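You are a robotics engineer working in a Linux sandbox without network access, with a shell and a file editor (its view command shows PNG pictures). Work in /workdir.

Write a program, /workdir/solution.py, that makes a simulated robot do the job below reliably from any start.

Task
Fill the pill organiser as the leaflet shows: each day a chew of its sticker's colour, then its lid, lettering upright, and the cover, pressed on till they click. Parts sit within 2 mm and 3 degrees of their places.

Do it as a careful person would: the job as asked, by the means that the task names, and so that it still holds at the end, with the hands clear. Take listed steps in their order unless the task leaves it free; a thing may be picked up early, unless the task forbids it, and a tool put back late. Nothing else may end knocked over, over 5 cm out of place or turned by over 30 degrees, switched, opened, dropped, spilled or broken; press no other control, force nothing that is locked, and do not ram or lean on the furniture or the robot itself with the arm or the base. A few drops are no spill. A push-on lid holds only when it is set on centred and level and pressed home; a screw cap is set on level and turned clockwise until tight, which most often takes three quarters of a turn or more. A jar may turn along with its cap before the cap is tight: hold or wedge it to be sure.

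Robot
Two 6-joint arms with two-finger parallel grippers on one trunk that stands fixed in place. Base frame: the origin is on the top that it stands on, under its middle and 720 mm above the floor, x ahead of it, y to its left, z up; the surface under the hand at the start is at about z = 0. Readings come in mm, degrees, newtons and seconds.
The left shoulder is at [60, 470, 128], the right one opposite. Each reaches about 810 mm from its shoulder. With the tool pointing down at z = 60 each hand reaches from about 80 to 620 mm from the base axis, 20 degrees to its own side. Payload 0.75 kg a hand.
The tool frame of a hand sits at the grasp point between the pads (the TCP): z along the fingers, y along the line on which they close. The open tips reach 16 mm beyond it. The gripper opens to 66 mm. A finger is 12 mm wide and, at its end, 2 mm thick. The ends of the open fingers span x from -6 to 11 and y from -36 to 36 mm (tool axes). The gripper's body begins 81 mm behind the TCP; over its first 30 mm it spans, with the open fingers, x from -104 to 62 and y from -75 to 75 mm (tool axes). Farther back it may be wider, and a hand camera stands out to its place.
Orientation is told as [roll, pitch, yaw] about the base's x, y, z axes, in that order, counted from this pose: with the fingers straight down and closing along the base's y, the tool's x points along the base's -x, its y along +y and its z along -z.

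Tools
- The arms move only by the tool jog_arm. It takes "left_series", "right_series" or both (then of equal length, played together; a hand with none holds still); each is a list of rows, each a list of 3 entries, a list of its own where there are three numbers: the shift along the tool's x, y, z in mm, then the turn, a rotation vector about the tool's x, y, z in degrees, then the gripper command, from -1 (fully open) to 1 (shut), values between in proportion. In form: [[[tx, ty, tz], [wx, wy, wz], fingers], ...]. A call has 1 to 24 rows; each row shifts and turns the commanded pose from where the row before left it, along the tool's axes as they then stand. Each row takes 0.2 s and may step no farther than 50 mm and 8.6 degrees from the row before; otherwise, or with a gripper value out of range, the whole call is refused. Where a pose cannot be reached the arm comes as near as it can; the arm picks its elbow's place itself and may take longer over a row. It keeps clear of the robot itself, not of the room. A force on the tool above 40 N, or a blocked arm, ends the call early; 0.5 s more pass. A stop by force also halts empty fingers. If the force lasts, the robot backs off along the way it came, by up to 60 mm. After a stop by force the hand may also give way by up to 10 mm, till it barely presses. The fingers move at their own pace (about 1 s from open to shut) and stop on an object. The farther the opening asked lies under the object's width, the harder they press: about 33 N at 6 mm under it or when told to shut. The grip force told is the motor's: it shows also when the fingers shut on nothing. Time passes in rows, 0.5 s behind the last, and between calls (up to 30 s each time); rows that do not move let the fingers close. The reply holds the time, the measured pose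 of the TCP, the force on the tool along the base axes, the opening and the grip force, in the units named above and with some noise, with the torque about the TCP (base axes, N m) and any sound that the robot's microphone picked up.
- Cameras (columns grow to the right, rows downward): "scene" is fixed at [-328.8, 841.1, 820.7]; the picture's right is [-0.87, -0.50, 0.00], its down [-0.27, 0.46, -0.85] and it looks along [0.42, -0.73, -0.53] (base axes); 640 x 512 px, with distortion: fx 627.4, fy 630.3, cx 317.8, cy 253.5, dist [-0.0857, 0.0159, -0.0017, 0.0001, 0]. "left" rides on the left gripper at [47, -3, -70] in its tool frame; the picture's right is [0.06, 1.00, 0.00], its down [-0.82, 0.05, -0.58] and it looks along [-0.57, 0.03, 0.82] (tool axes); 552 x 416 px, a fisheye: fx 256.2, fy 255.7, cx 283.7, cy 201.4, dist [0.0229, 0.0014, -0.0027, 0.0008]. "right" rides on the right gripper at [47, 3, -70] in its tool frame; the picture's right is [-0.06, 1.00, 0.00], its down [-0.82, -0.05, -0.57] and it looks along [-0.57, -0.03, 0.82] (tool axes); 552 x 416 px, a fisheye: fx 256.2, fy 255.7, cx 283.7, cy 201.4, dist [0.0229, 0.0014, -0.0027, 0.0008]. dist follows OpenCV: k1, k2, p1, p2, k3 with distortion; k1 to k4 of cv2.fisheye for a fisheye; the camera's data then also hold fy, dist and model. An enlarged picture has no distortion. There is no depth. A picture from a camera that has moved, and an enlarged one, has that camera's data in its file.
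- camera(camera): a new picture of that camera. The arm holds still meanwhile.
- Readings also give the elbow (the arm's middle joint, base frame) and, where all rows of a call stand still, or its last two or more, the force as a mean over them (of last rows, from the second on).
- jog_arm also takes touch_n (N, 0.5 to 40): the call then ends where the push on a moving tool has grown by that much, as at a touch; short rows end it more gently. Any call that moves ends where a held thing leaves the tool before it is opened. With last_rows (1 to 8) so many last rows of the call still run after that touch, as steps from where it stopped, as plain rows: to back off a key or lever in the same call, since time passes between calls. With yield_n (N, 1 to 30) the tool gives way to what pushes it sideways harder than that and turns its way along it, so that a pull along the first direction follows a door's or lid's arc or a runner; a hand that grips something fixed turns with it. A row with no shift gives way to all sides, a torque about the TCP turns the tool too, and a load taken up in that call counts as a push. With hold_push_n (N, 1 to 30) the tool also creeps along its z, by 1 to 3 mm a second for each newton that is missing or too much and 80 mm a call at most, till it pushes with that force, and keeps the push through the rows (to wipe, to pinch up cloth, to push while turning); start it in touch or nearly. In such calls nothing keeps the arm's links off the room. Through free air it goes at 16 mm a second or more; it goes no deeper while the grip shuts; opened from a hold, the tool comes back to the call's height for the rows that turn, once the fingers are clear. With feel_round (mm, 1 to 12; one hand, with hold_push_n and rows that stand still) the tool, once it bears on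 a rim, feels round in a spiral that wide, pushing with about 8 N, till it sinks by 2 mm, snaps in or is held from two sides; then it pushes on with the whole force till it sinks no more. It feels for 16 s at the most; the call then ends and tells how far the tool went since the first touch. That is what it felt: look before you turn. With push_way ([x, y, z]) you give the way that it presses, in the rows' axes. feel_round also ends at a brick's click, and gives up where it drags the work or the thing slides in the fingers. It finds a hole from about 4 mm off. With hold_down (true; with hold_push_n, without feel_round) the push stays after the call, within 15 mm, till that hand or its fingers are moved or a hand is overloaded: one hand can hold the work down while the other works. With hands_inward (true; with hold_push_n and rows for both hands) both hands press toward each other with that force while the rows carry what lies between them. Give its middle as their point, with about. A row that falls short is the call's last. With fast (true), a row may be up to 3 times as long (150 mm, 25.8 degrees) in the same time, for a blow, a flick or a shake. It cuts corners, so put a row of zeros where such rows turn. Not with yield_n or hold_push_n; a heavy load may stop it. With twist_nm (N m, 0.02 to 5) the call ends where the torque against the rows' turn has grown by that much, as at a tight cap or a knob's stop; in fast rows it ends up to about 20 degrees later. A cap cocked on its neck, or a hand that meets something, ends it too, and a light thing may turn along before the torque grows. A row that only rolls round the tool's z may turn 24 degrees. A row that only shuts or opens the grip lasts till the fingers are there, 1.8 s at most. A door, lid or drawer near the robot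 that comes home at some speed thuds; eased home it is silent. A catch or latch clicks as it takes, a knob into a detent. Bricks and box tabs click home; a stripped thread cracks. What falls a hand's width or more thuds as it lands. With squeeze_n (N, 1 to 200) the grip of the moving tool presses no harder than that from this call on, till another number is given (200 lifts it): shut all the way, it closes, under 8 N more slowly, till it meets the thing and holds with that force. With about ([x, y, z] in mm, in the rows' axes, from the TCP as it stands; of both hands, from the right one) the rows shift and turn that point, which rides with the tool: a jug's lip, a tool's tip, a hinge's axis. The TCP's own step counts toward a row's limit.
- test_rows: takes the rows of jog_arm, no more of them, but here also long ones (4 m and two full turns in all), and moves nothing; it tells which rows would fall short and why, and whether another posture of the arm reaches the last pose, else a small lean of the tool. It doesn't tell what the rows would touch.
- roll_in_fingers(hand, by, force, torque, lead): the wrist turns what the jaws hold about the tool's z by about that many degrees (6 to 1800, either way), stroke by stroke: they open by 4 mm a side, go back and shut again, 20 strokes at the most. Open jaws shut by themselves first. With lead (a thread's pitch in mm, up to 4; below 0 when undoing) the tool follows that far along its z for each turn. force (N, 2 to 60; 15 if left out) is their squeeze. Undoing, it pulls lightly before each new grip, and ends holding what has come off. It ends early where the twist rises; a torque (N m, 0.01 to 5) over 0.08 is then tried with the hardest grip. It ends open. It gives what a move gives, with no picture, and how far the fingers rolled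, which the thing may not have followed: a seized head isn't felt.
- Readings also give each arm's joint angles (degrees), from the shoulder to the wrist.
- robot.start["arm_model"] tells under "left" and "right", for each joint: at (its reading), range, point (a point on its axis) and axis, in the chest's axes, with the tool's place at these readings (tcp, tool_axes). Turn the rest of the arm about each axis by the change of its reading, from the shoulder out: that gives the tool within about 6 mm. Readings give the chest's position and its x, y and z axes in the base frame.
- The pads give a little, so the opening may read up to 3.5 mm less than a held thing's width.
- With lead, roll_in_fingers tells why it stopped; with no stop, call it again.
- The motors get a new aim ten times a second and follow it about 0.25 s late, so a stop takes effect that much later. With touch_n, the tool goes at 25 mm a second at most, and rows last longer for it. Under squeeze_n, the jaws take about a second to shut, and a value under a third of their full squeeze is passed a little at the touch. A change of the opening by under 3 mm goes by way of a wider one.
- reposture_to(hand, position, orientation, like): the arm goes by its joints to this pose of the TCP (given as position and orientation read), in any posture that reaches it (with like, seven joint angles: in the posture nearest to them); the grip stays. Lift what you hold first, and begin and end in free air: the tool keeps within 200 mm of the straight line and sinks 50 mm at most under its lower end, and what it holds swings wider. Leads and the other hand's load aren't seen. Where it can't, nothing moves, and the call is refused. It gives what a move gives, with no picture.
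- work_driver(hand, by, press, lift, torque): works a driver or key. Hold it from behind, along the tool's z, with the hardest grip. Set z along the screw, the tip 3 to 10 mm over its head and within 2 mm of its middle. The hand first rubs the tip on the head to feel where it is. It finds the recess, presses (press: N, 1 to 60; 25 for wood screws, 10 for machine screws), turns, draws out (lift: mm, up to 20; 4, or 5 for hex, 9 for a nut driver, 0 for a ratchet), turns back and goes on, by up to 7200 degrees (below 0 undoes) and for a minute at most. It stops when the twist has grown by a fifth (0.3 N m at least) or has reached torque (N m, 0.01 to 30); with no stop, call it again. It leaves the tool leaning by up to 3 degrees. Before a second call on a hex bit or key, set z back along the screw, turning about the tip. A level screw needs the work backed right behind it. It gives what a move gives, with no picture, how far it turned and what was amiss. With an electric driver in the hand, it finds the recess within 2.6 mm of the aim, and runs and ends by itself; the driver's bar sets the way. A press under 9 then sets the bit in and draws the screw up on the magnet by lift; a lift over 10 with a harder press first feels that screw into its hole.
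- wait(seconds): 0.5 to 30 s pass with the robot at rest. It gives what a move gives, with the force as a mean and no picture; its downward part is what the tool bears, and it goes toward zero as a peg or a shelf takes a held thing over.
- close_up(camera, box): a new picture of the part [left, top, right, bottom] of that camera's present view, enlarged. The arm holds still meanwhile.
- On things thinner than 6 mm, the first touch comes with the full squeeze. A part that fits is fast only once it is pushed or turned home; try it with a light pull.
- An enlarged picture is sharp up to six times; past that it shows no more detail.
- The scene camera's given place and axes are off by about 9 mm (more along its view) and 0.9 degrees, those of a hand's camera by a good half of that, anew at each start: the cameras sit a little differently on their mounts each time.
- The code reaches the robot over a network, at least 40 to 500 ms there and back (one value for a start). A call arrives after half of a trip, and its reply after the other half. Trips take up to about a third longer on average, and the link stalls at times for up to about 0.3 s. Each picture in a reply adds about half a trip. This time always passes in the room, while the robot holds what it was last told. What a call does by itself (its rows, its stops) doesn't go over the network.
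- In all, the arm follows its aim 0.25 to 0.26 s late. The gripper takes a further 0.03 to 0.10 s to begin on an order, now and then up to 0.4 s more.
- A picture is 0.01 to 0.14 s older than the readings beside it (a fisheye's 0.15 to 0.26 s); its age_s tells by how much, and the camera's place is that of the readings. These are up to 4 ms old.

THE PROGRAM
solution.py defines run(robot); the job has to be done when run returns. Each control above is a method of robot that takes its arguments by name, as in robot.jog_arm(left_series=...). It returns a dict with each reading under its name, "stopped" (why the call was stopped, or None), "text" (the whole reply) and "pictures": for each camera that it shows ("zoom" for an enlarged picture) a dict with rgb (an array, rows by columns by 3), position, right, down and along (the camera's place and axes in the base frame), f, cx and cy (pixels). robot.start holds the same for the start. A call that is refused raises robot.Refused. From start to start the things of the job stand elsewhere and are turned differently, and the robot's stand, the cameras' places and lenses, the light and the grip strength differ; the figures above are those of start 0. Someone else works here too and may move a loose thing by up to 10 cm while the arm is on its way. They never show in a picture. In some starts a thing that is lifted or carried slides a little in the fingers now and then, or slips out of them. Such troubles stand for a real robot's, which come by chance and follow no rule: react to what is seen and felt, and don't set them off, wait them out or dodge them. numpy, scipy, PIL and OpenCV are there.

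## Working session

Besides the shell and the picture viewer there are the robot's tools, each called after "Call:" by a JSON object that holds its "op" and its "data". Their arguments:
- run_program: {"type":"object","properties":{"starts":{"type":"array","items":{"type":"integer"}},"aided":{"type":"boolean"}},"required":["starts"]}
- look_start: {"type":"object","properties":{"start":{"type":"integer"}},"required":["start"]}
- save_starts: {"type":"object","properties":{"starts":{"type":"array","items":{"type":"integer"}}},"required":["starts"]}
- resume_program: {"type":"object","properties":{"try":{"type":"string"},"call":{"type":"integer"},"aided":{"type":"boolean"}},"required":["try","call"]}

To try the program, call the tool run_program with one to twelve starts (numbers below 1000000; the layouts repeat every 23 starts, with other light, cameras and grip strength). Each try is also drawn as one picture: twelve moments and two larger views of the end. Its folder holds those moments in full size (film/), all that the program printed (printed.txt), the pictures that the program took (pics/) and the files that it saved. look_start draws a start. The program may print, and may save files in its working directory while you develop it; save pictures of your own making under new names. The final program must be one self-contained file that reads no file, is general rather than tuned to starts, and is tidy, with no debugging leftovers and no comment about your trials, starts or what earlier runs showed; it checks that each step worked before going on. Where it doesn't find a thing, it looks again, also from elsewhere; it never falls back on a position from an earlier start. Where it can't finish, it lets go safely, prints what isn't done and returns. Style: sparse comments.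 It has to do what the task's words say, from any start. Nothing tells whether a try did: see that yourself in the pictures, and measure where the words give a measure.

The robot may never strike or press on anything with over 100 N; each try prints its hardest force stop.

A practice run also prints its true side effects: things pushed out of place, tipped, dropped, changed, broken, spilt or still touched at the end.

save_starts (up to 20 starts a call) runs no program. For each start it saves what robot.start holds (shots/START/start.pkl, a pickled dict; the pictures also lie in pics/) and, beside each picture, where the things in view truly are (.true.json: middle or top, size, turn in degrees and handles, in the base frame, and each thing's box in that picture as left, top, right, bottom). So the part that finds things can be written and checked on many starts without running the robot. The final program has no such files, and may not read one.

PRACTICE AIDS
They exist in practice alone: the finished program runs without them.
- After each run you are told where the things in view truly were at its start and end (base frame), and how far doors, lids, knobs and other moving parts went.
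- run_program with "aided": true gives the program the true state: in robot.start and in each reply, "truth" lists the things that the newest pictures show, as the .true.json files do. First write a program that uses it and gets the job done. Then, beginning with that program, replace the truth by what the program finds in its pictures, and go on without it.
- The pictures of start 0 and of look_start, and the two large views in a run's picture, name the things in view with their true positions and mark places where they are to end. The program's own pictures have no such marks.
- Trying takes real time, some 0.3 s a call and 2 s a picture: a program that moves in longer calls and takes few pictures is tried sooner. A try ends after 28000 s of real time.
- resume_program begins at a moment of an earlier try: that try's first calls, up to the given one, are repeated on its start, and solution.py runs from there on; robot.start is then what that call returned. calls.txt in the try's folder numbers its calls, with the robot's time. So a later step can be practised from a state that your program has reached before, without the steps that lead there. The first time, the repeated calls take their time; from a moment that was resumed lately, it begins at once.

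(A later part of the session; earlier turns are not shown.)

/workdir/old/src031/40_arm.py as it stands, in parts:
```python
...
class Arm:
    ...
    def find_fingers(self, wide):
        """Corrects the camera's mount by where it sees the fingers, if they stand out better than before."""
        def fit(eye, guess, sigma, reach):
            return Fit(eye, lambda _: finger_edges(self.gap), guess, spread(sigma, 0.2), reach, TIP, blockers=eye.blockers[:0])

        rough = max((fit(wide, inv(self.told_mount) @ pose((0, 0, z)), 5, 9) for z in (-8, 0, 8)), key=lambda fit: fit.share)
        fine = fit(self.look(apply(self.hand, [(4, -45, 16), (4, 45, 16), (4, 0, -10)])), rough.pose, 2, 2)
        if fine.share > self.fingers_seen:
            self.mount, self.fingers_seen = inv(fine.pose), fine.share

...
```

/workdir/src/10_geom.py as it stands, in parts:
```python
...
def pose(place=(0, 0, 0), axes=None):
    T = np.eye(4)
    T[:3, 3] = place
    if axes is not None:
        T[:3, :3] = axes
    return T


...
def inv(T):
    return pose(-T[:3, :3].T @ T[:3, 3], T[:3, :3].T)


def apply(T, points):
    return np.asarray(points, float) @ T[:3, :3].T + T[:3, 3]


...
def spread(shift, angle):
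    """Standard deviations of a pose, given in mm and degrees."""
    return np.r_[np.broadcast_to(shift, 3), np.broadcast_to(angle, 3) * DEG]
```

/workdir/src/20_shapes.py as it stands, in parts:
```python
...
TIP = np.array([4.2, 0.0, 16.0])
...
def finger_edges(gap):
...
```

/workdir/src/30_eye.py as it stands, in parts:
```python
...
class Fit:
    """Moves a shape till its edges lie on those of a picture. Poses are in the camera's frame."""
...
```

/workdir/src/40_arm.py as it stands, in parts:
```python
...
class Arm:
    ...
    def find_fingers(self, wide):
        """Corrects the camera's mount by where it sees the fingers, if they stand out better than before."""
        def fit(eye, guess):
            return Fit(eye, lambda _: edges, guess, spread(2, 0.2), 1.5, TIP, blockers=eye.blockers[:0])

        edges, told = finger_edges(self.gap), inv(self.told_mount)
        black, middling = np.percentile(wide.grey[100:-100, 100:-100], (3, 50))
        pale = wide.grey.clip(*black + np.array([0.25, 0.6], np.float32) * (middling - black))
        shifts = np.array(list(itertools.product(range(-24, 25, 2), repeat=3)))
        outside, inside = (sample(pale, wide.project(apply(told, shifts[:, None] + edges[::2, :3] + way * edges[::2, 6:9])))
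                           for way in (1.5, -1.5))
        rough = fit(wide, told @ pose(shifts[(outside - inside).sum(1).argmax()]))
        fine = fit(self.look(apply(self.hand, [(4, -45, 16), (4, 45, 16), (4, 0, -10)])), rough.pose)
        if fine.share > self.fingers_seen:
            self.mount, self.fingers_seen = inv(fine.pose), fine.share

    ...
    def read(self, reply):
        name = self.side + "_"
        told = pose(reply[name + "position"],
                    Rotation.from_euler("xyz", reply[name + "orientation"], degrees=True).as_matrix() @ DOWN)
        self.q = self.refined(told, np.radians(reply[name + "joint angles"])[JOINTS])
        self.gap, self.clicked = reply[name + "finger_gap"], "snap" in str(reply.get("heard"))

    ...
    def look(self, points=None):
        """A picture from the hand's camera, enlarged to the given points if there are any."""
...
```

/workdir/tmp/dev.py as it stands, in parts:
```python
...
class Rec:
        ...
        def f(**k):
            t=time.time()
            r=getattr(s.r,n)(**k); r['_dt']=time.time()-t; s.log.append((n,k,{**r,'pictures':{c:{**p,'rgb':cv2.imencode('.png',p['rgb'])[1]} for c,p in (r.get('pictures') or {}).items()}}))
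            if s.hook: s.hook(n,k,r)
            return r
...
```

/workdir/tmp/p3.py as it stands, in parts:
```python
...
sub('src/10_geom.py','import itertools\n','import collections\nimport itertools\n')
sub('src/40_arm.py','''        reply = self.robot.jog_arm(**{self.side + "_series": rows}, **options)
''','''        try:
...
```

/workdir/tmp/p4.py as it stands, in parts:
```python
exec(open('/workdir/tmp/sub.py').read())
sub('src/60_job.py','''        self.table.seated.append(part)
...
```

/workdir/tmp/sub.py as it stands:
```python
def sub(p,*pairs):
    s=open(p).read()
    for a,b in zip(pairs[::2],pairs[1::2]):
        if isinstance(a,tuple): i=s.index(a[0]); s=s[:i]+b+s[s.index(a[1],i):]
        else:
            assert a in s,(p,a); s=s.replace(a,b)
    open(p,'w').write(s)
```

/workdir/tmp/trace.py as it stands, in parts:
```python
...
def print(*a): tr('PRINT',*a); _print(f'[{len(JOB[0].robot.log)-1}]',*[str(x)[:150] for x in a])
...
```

View /workdir/tmp/a.png

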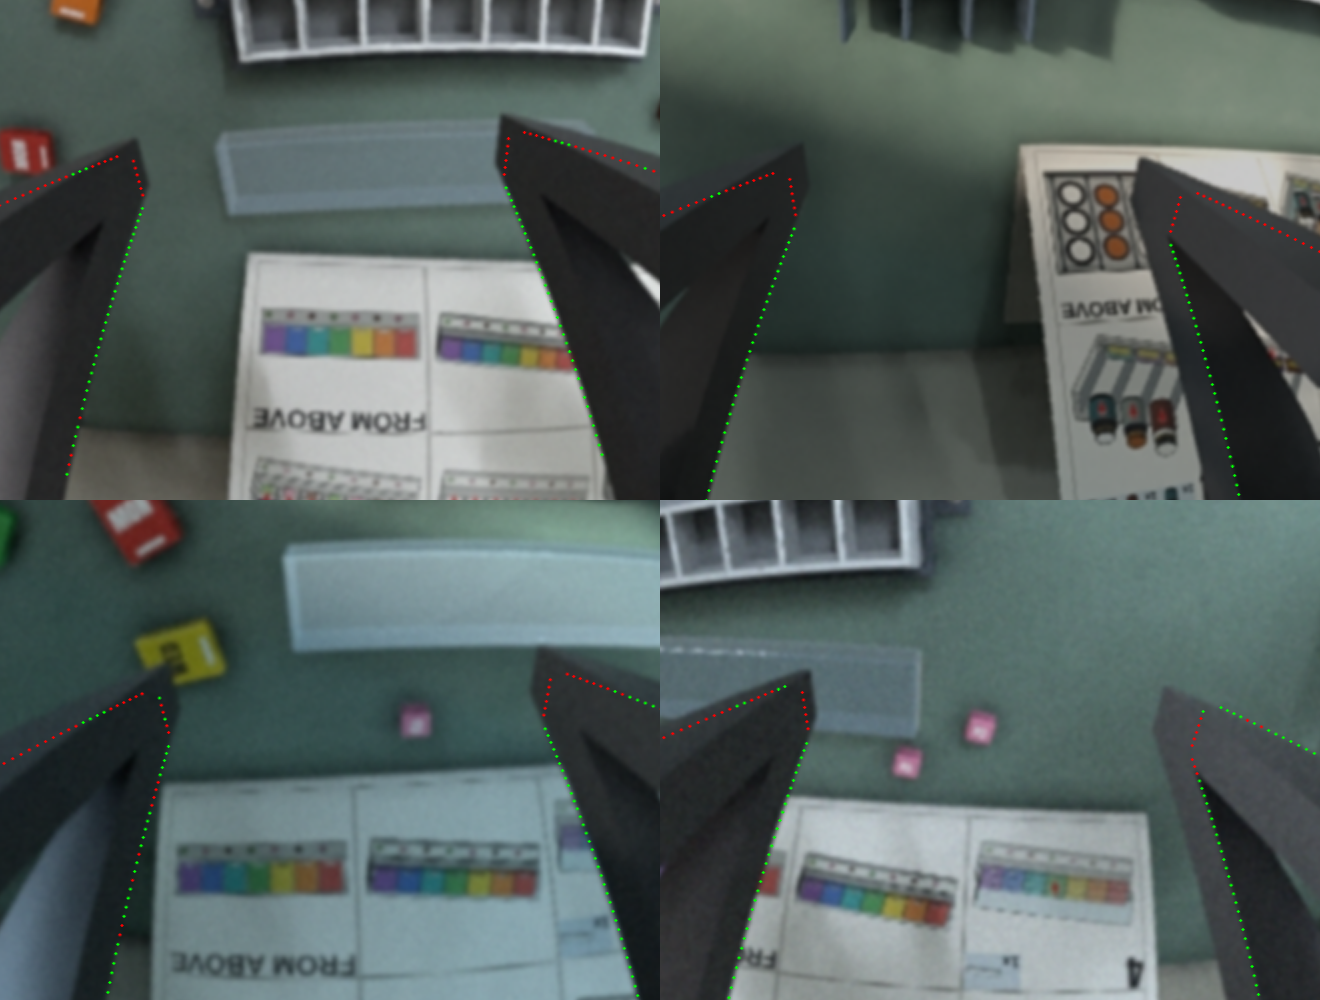

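```bash
cd /workdir && python3 - <<'EOF'
exec(open('tmp/sub.py').read())
sub('src/40_arm.py',('        def fit(eye, guess):','        if fine.share > self.fingers_seen:'),'''        def fit(eye, guess, sigma, reach):
            return Fit(eye, lambda _: finger_edges(self.gap), guess, spread(sigma, 0.2), reach, TIP, blockers=eye.blockers[:0])

        guesses = [inv(self.told_mount) @ pose((0, 0, z)) for z in range(-21, 22, 3)]
        rough = max((fit(wide, guess, 4, 14) for guess in guesses), key=lambda fit: fit.share)
        fine = fit(self.look(apply(self.hand, [(4, -45, 16), (4, 45, 16), (4, 0, -10)])), rough.pose, 2, 2)
''')
EOF
python3 tmp/t62.py s; python3 tmp/t62.py x
```

```text
028_start29 right [0.92, 0.96, 0.96, 0.98, 0.65, 0.84, 0.65] [ 1.1  2.3 11.6] ptp 3.6 left [1.0] [-5.1 -3.3 14.2] ptp 0.0
028_start31 right [0.99] [ 2.3  1.5 -8.4] ptp 0.0 left [0.99] [-1.   0.9 -3.7] ptp 0.0
028_start32 right [0.89, 0.98] [3.2 1.2 0.1] ptp 0.1 left [0.97] [-12.   -3.1   0.8] ptp 0.0
028_start33 right [0.99] [ 3.  -3.7  0.9] ptp 0.0 left [1.0] [ 4.6  0.9 -8.5] ptp 0.0
028_start34 right [0.83, 0.99] [-4.4 -3.6  5. ] ptp 0.1 left [1.0] [3.9 2.4 1.5] ptp 0.0
028_start35 right [0.86, 0.99] [-5.1 -0.3  0.9] ptp 0.3 left [1.0] [ 1.4  4.8 -7.7] ptp 0.0
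028_start36 right [1.0] [ 0.3 -6.8  3.4] ptp 0.0 left [1.0, 1.0, 1.0, 0.97, 0.97, 1.0] [ -5.1  -2.4 -10.7] ptp 0.1
032_start34 right [0.81, 1.0] [-4.4 -3.6  5. ] ptp 0.1 left [1.0] [3.9 2.4 1.6] ptp 0.0
032_start35 right [0.97, 1.0] [-4.9 -0.1  0.8] ptp 0.1 left [1.0] [ 1.5  4.7 -7.7] ptp 0.0
032_start38 right [0.97, 0.98, 0.96, 0.94, 0.91, 0.94, 0.93] [-0.5  1.2  1.8] ptp 0.2 left [1.0] [-1.9  6.1 -2.3] ptp 0.0
032_start39 right [0.99] [-6.1  2.4 -3.7] ptp 0.0 left [1.0] [ 0.2 -8.3  5.1] ptp 0.0
034_start43 right [1.0] [ 2.3 -3.6 -0.6] ptp 0.0 left [0.99] [ 3.1  1.1 -2.5] ptp 0.0
034_start48 right [0.97] [-8.4  3.7  1.6] ptp 0.0 left [1.0] [-1.5 -1.1 -2.9] ptp 0.0
034_start49 right [1.0] [-0.3  1.2 -2.4] ptp 0.0 left [1.0, 0.99] [ 3.3 -0.1 17.3] ptp 0.1
034_start51 right [0.9, 0.98] [-2.1  1.9  1.7] ptp 0.0 left [0.88, 0.88, 0.79, 0.73, 0.88, 0.88] [ 1.4  6.6 -3.1] ptp 10.6
034_start54 right [0.99] [2.1 0.1 7.5] ptp 0.0 left [0.89, 0.96, 0.85, 0.91, 0.91, 0.91] [-5.7  4.  -1.8] ptp 0.3
034_start56 right [1.0] [-2.1  2.7  0.7] ptp 0.0 left [0.99, 0.98, 0.97, 0.97, 0.97, 1.0] [ -3.2  -3.  -14.3] ptp 0.1
1011 left 0.83 [ 2.8 -0.5 -4.4 -0.1  0.2  0.5] 0.2
1018 left 0.85 [ 2.2 -0.  -6.5 -0.1 -0.  -0.2] 0.2
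13 left 0.9 [-1.7 -8.7  3.6 -0.   0.  -0.3] 0.3
14 right 0.9 [-2.5  4.8 -8.4  0.2  0.  -0. ] 0.2
2 right 0.85 [-4.9 -2.3  6.1 -0.1 -0.1 -0.2] 0.2
96 [2.9 3.  6.4 0.2 0.2 0.3] [ 8.9  8.8 17.1  0.4  0.4  0.9]
```

```bash
cd /workdir && grep -c pop runs/03[24]_*/trace.txt | grep -v ':0'; awk '/PLAN Sunday/{f=1} f' runs/034_start52/trace.txt | cut -c1-130 | tail -32; python3 - <<'EOF'
import pickle,glob,numpy as np
for d in sorted(glob.glob('/workdir/runs/03[24]_*')):
    log=pickle.load(open(d+'/log.pkl','rb')); o=[]
    for i,(n,k,r) in enumerate(log):
        if k.get('hold_push_n'):
            s='left' if 'left_series' in k else 'right'; a=log[i-1][2][s+'_position']; b=r[s+'_position']
            o.append(('C' if k['hold_push_n']==20 else '')+f"{a[2]-b[2]:.1f}"+('' if r.get('heard')=='snap' or r.get('heard')==['snap'] else f"({r.get('heard')})"))
    print(d[18:],*o)
EOF
```

```text
runs/034_start48/trace.txt:1
runs/034_start52/trace.txt:1
runs/034_start54/trace.txt:2
[583]   settle 0.67
[585]   EVENT snap stopped in row 3 (right hand): it sank and bears again, or is held from two sides; the commanded pose is now th
[585] DONE lid 6
[586]   fingers 61.0 gap 61.0 moved [-0.1  0.  -0.1 -0.  -0.   0. ] elbow 106
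[589]   org True 0.89 97 [ 0.  -0.  -0.2  0.   0.4 -0. ]
[589]   measure Sunday lid 0.92 201 [ 0.5 -0.7  0.3  0.2 -0.1 -0.2]
[589] SEEN Sunday lid 6 [ 0.5 -0.7  0.   0.   0.  -0.2] 
[589] PLAN clear cover right (np.False_, 0) [448. -76.  90.] -> [333.6 -86.7  23.   90.8]
[595]   measure clear cover 0.90 270 [-3.9 -4.3 -2.2  0.  -0.9  1. ]
[597]   measure clear cover 0.75 224 [ 0.   0.1  0.9 -0.  -0.2  0. ]
[598]   settle 1.21
[609]   settle 1.15
[610]   fingers 0.0 gap 54.5 moved [-0.2 -0.5 -0.9  0.2 -0.1 -0. ] elbow 52
[610]   grip clear cover 54.5 [ 0.6  0.  -1.1  0.  -0.3  0. ]
[612]   measure clear cover 0.76 206 [-0.1  0.1 -0.1 -0.4 -0.5 -0. ]
[614]   org True 0.91 195 [-0.  -0.  -0.2  0.   0.2 -0. ]
[614]   on seat [ 0.1  0.7 27.4 -0.6  0.4  0.2]
[616]   org True 0.85 171 [-0.   0.  -0.2  0.   0.2  0. ]
[616]   on seat [ 0.3 -0.8 26.3 -0.7 -0.3 -0.3]
[622]   settle 0.73
[623]   EVENT pop None
[624]   EVENT None stopped in row 3 (right hand): it sank and bears again, or is held from two sides; the commanded pose is now th
[626]   org True 0.81 166 [-0.   0.  -0.1  0.  -0.  -0. ]
[626]   on seat [ 0.   0.  25.   0.2 -0.1  0.2]
[628]   org True 0.84 167 [ 0.   0.  -0.1 -0.   0.1 -0. ]
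[628]   on seat [-0.1  0.6 22.8 -0.1  0.2  0.2]
[630]   settle 0.49
[632]   EVENT snap stopped in row 3 (right hand): it sank and bears again, or is held from two sides; the commanded pose is now th
[632] DONE cover 3
[633]   EVENT snap None
[633]   fingers 66.0 gap 66.0 moved [ 0.3  0.  -0.1  0.   0.1  0.1] elbow 85
[637] PRINT The organiser is filled and closed.
start34 2.0 3.4 3.7 1.4 1.6 1.3 1.0 C2.0
start35 1.5 5.1 2.4 3.9 1.1 3.4 2.8 C2.7
start37 3.9 3.0 3.4 1.0 1.8 1.0 8.8 C2.5
start38 3.7 1.4 1.0 1.2 0.9 1.3 1.4 C6.4
start39 1.3 1.0 1.5 6.2 2.1 1.3 1.3 C2.1
start40 4.0 5.3 3.0 3.6 3.0 1.2 3.5 C8.0
start41 4.1 5.9 1.5 1.7 2.9 3.8 1.9 C0.9
start42 4.5 1.1 1.2 1.3 1.1 1.0 2.3 C4.9
start43 2.3 3.5 0.9 2.4 2.3 1.6 4.1 C6.4
start44 1.0 1.4 1.7 3.1 3.4 2.3 2.2 C5.9
start45 5.4 1.1 1.1 4.0 1.1 1.5 3.2 C4.2
start48 4.3 2.5(None) 3.8 1.8 2.8 4.1 1.9 4.9(snap, snap) C5.1
start49 2.7 2.7 1.0 1.5 2.2 1.9 1.3 C6.2
start50 1.2 1.6 2.7 1.4 1.2 2.3 4.2 C0.7(None) C-1.3(None) C0.5(None)
start51 3.0 2.3 3.1 4.3 4.5 1.6 1.2 C2.3
start52 5.9 1.3 2.4 2.3 1.2 3.1 1.5 C1.5(None) C7.0
start53 2.6 1.7 1.0 2.2 3.4 3.5 1.5 C11.1
start54 5.3 1.2 1.4 1.4 1.2 1.5 1.2 C-1.2(None) C1.1(None) C5.0(pop)
start55 3.5 1.1 1.4 1.5 1.4 1.0 1.8 C8.3
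start56
```

```bash
cd /workdir && grep -B9 -A16 pop runs/034_start48/trace.txt | cut -c1-120; grep -B3 -A9 "EVENT None" runs/034_start48/trace.txt | cut -c1-120;  python3 - <<'EOF'
import pickle,glob,numpy as np
for d in sorted(glob.glob('/workdir/runs/0[23]*_*')):
    try: log=pickle.load(open(d+'/log.pkl','rb'))
    except Exception: continue
    o=[(i,r['heard'],'press' if k.get('hold_push_n') else len(k.get('right_series') or k.get('left_series') or [])) for i,(n,k,r) in enumerate(log) if r.get('heard') and r['heard']!='snap']
    if o: print(d[14:],o[:5])
log=pickle.load(open('/workdir/runs/034_start52/log.pkl','rb'))
for i in (622,623,624,631,632,633,634): r=log[i][2]; print(i,r['right_position'],r['right_contact_force'],r['right_torque'],r['heard'])
print(log[632][2]['text'][:900])
EOF
```

```text
[515]   measure Sunday lid 0.95 167 [-0.3 -0.3  0.4  0.  -0.3 -0. ]
[516]   settle 0.47
[518]   settle 0.26
[519]   fingers 0.0 gap 47.1 moved [-0.4 -0.2  0.   0.1  0.1  0. ] elbow 128
[519]   grip Sunday lid 47.1 [-0.2  0.  -0.1  0.  -0.2  0. ]
[521]   measure Sunday lid 0.99 182 [-0.  -0.1 -0.1  0.3  1.   0.1]
[521]   org True 0.94 74 [ 0.  -0.  -0.1  0.1  0.3 -0. ]
[521]   on seat [-0.2 -1.1 12.6  0.9  0.9  0.4]
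[524]   settle 0.54
[525]   EVENT pop None
[526]   EVENT snap, snap stopped in row 3 (right hand): it sank and bears again, or is held from two sides; the commande
[526] DONE lid 6
[527]   fingers 61.0 gap 61.1 moved [-0.  -0.1  0.   0.1 -0.  -0.1] elbow 97
[530]   org True 0.88 86 [ 0.  -0.  -0.3 -0.   0.4  0. ]
[530]   measure Sunday lid 0.92 200 [ 0.4 -0.2  0.2  0.1  0.   0.1]
[530] SEEN Sunday lid 6 [ 0.4 -0.2  0.   0.   0.   0.1] 
[530] PLAN clear cover right (np.False_, 0) [424. -84. -90.] -> [331.9 -38.8  23.   90.5]
[535]   measure clear cover 0.97 290 [ 4.5  2.5 -2.5 -0.1  0.4 -0.1]
[537]   measure clear cover 0.92 262 [-0.5  0.7  0.7 -0.   0.4 -0. ]
[538]   settle 0.77
[546]   settle 0.26
[547]   fingers 0.0 gap 54.2 moved [ 0.7 -0.  -0.1  0.   0.2 -0. ] elbow 66
[547]   grip clear cover 54.2 [ 0.7  0.  -0.3  0.   0.2  0. ]
[549]   measure clear cover 0.76 201 [-0.1 -0.4  0.7 -0.   0.3  0.3]
[552]   org True 0.88 164 [ 0.   0.  -0.   0.   0.1  0. ]
[552]   on seat [ 2.4  1.4 32.2 -0.2 -0.3  0.3]
[371]   org True 0.86 243 [-0.2  0.  -0.2  0.1 -0.4 -0. ]
[371]   on seat [-2.1  1.4 14.2 -0.  -0.1 -0.4]
[386]   settle 1.15
[388]   EVENT None stopped in row 3 (right hand): it sank and bears again, or is held from two sides; the commanded pose
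[390]   measure Tuesday lid 0.95 139 [ 0.  -0.   0.  -0.  -0.1 -0. ]
[390]   org True 0.78 170 [-0.1  0.1 -0.1 -0.  -0.3  0. ]
[390]   on seat [ 0.9 -0.4 10.5 -0.2  0.1  0.1]
[393]   settle 0.59
[395]   EVENT snap stopped in row 3 (right hand): it sank and bears again, or is held from two sides; the commanded pose
[395] DONE lid 1
[396]   fingers 61.0 gap 61.1 moved [ 0.2  0.1  0.   0.   0.1 -0. ] elbow 58
[399]   org True 0.87 278 [-0.2 -0.  -0.2  0.1 -0.2 -0. ]
[399]   measure Tuesday lid 0.91 193 [ 0.3 -0.   0.3  0.1 -0.   0.1]
023_start25 [(458, 'thud', 5)]
023_start35 [(273, 'thud', 10)]
024_start25 [(301, 'pop, snap', 'press')]
028_start31 [(607, 'pop', 'press')]
031_start6 [(366, 'pop', 5)]
034_start48 [(525, 'pop', 2), (526, 'snap, snap', 'press')]
034_start52 [(623, 'pop', 8)]
034_start54 [(522, 'pop', 'press'), (525, 'pop, pop', 24)]Traceback (most recent call last):
  File "<stdin>", line 8, in <module>
KeyError: 'heard'
```

```bash
cd /workdir && python3 - <<'EOF'
import pickle,glob,numpy as np
def show(d,idx):
    log=pickle.load(open(f'/workdir/runs/{d}/log.pkl','rb')); print(d)
    for i in idx:
        n,k,r=log[i]
        if n=='jog_arm': print(i,len(k['right_series']),r['right_position'],r['right_contact_force'],r['right_torque'],r.get('heard'))
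    return log
log=show('034_start52',(622,623,624,630,631,632,633,634))
print(log[632][2]['text'][-420:])
show('034_start48',(522,523,524,525,526))
EOF
grep -B8 -A8 pop runs/028_start31/trace.txt | cut -c1-110;  grep -B6 -A5 pop runs/024_start25/trace.txt | cut -c1-110
```

```text
034_start52
622 5 [333.9, -91.9, 77.8] [-4.7, -6.3, -2.3] [0.07, 0.06, -0.01] None
623 8 [334.5, -88.9, 59.9] [0.2, 0.3, 6.2] [-0.45, 0.21, -0.02] pop
624 3 [332.0, -89.0, 58.4] [-2.9, -3.3, -0.1] [0.52, -0.01, -0.03] None
630 5 [332.6, -92.1, 77.7] [-5.1, -6.8, -2.1] [0.04, 0.08, -0.04] None
631 8 [333.7, -88.8, 59.1] [-0.7, 0.2, 8.5] [-0.03, -0.05, 0.08] None
632 3 [331.6, -95.2, 52.1] [-2.7, -3.4, -2.2] [0.46, -0.13, -0.02] snap
633 2 [331.6, -95.5, 52.2] [-1.7, -2.7, -0.7] [0.23, -0.05, 0.01] snap
634 9 [330.9, -97.0, 78.7] [1.9, 1.5, -5.8] [0.18, -0.1, 0.02] None
1, 4.1, 69.1, -41.1]
right_elbow: [177.1, -317.9, 367.1]
right joints allow a turn about the tool's z of: [210.0, -130.0]
the right tool went since the first touch: [-2.4, -6.2, -6.7]
chest position: [0.1, -0.0, 128.1]
chest axes: [[1.0, 0.0, 0.0], [0.0, 1.0, 0.0], [0.0, 0.0, 1.0]]
heard: snap
stopped in row 3 (right hand): it sank and bears again, or is held from two sides; the commanded pose is now the measured one
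034_start48
522 4 [329.3, -157.2, 59.2] [-7.0, -8.3, 0.1] [0.09, -0.17, 0.04] None
523 5 [330.6, -155.8, 60.6] [-5.5, -5.4, -1.4] [0.12, -0.21, 0.02] None
524 5 [331.5, -155.7, 60.6] [-4.7, -4.8, -0.9] [-0.09, 0.19, -0.02] None
525 2 [333.8, -154.2, 58.4] [3.7, 3.4, 8.2] [-0.12, 0.05, -0.02] pop
526 3 [331.8, -155.1, 53.5] [-1.9, -2.1, 0.0] [0.03, -0.34, 0.01] snap, snap
[597]   fingers 0.0 gap 54.7 moved [ 1.1  0.1 -0.  -0.1  0.3  0.3] elbow 57
[597]   grip clear cover 54.7 [ 0.5  0.  -1.5  0.  -0.2  0. ]
[599]   measure clear cover 0.88 244 [ 1.2 -0.1  0.4  0.1  0.9 -0.1]
[601]   org True 0.83 197 [ 0.  -0.  -0.1  0.   0.2 -0. ]
[601]   on seat [-0.6  4.8 21.3 -0.2 -0.2 -0.3]
[603]   org True 0.80 184 [-0.  -0.  -0.1 -0.   0.1  0. ]
[603]   on seat [ 1.2 -1.5 24.5 -0.4 -0.1  0.2]
[605]   settle 0.56
[607]   EVENT pop stopped in row 3 (left hand): it sank and bears again, or is held from two sides; the comman
[608]   EVENT snap None
[609]   org True 0.79 195 [-0.  -0.  -0.   0.   0.1  0. ]
[609]   on seat [ 1.7  1.  26.3 -0.  -0.3  0. ]
[611]   org True 0.84 205 [-0.   0.  -0.1 -0.   0.1  0. ]
[611]   on seat [ 0.4  0.4 25.2 -0.1 -0.2 -0.2]
[613]   settle 0.74
[615]   EVENT snap stopped in row 3 (left hand): it sank and bears again, or is held from two sides; the comma
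[616]   fingers 66.0 gap 65.9 moved [ 0.  -0.2 -0.2 -0.   0.1  0.1] elbow 75
[288]   fingers 0.0 gap 47.0 moved [ 0.3 -0.  -0.   0.   0.1  0.1] elbow 117
[288]   grip Tuesday lid 47.0 [ 0.4  0.  -0.6  0.  -0.6  0. ]
[291]   measure Tuesday lid 0.91 172 [-0.1  0.  -0.2 -0.5  0.6 -0. ]
[291]   org True 0.93 259 [0.1 1.7 0.1 0.2 0.1 0.1]
[291]   on seat [ 1.  -1.  11.5 -0.4 -0.1 -0.2]
[299]   settle 0.65
[301]   EVENT pop, snap stopped in row 3 (right hand): it sank and bears again, or is held from two sides; the
[302]   fingers 61.0 gap 61.0 moved [ 0.1  0.3  0.2 -0.1  0.  -0. ] elbow 49
[304]   org True 0.89 256 [-1.   0.1 -0.   0.1  0.3  0.1]
[304]   measure Tuesday lid 0.72 168 [ 0.5 -0.2  0.1 -0.  -0.1  1.2]
[304] SEEN Tuesday lid 1 [ 0.5 -0.2  0.1 -0.  -0.1  1.2] 
[304] DONE lid 1
```

```bash
cd /workdir && python3 - <<'EOF'
import pickle,glob,numpy as np
np.set_printoptions(precision=1,suppress=True,linewidth=200)
L=[]
for d in sorted(glob.glob('/workdir/runs/03[24]_*')+glob.glob('/workdir/runs/028_*')):
    log=pickle.load(open(d+'/log.pkl','rb'))
    for i,(n,k,r) in enumerate(log):
        if k.get('hold_push_n') and 'snap' in str(r.get('heard')):
            s='left' if 'left_series' in k else 'right'; a,b,c,e=(np.array(log[j][2][s+'_position']) for j in (i-2,i-1,i,i+1))
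            if k['hold_push_n']==20: print(d[14:],s[0],'descent',b-a,'aim->seat',e-a)
            else: L.append(np.r_[b-a,e-a])
L=np.array(L); print(len(L),L.mean(0),L.std(0)); f=L[:,2]-L[:,5]<1.8; print(f.mean(),L[f].mean(0),L[f].std(0),L[~f].mean(0),L[~f].std(0))
EOF
```

```text
028_start29 r descent [  0.8   3.2 -14.5] aim->seat [ -0.2   3.8 -20.7]
028_start30 r descent [  0.1   1.4 -21.2] aim->seat [  0.3   2.1 -23.2]
028_start31 l descent [ -0.3   0.1 -13.7] aim->seat [ -2.2   6.3 -25.2]
028_start32 r descent [  0.6  -0.1 -16. ] aim->seat [ -1.   -3.5 -22.7]
028_start33 r descent [  1.5   0.  -20.1] aim->seat [  0.9   0.7 -23.8]
028_start34 r descent [  0.2   1.8 -21. ] aim->seat [ -0.4   2.4 -24.3]
028_start36 r descent [ -0.8  -1.6 -17.6] aim->seat [ -0.6   1.7 -23.8]
032_start34 r descent [ -0.5   1.9 -20.7] aim->seat [ -1.6   1.1 -22.6]
032_start35 r descent [  0.3   2.2 -21.2] aim->seat [ -1.3   2.2 -23.5]
032_start37 r descent [ -0.8   1.6 -21.4] aim->seat [ -0.5   1.9 -23.8]
032_start38 r descent [  0.2   1.6 -14.8] aim->seat [ -0.5   6.5 -21.2]
032_start39 r descent [ -1.    1.5 -21.4] aim->seat [ -1.6   1.  -23.5]
032_start40 r descent [ -0.4   0.9 -17.2] aim->seat [ -0.8   5.  -25.3]
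032_start41 r descent [  1.1   1.7 -15.6] aim->seat [ -0.4   1.6 -16.4]
032_start42 r descent [ -0.7   0.  -19.9] aim->seat [ -1.5  -0.3 -24.7]
034_start43 r descent [  0.3   0.7 -17.8] aim->seat [ -0.3   3.4 -24.2]
034_start44 r descent [ -0.7   2.1 -18.8] aim->seat [ -1.3   2.7 -24.6]
034_start45 r descent [  0.    1.8 -19.2] aim->seat [  0.    0.9 -23.3]
034_start48 r descent [  0.5   0.6 -18.3] aim->seat [  0.1   1.4 -23.4]
034_start49 r descent [ -0.7  -0.7 -17.9] aim->seat [ -0.3   2.4 -24.1]
034_start51 r descent [  0.7   0.9 -20.4] aim->seat [  0.7   1.6 -22.7]
034_start52 r descent [  1.1   3.3 -18.6] aim->seat [ -1.   -3.4 -25.5]
034_start53 r descent [  0.7   1.4 -13.5] aim->seat [  0.4   6.3 -24.6]
034_start55 r descent [  0.6   0.7 -18.2] aim->seat [ -1.1   2.4 -26.2]
184 [-0.1  0.  -5.  -0.   0.  -7.4] [0.8 0.9 1.5 0.8 1.  0.8]
0.5054347826086957 [-0.3 -0.3 -6.  -0.1 -0.1 -7.3] [0.7 0.7 0.7 0.7 0.7 0.7] [ 0.1  0.4 -3.9  0.1  0.2 -7.5] [0.8 0.8 1.4 1.  1.2 0.9]
```

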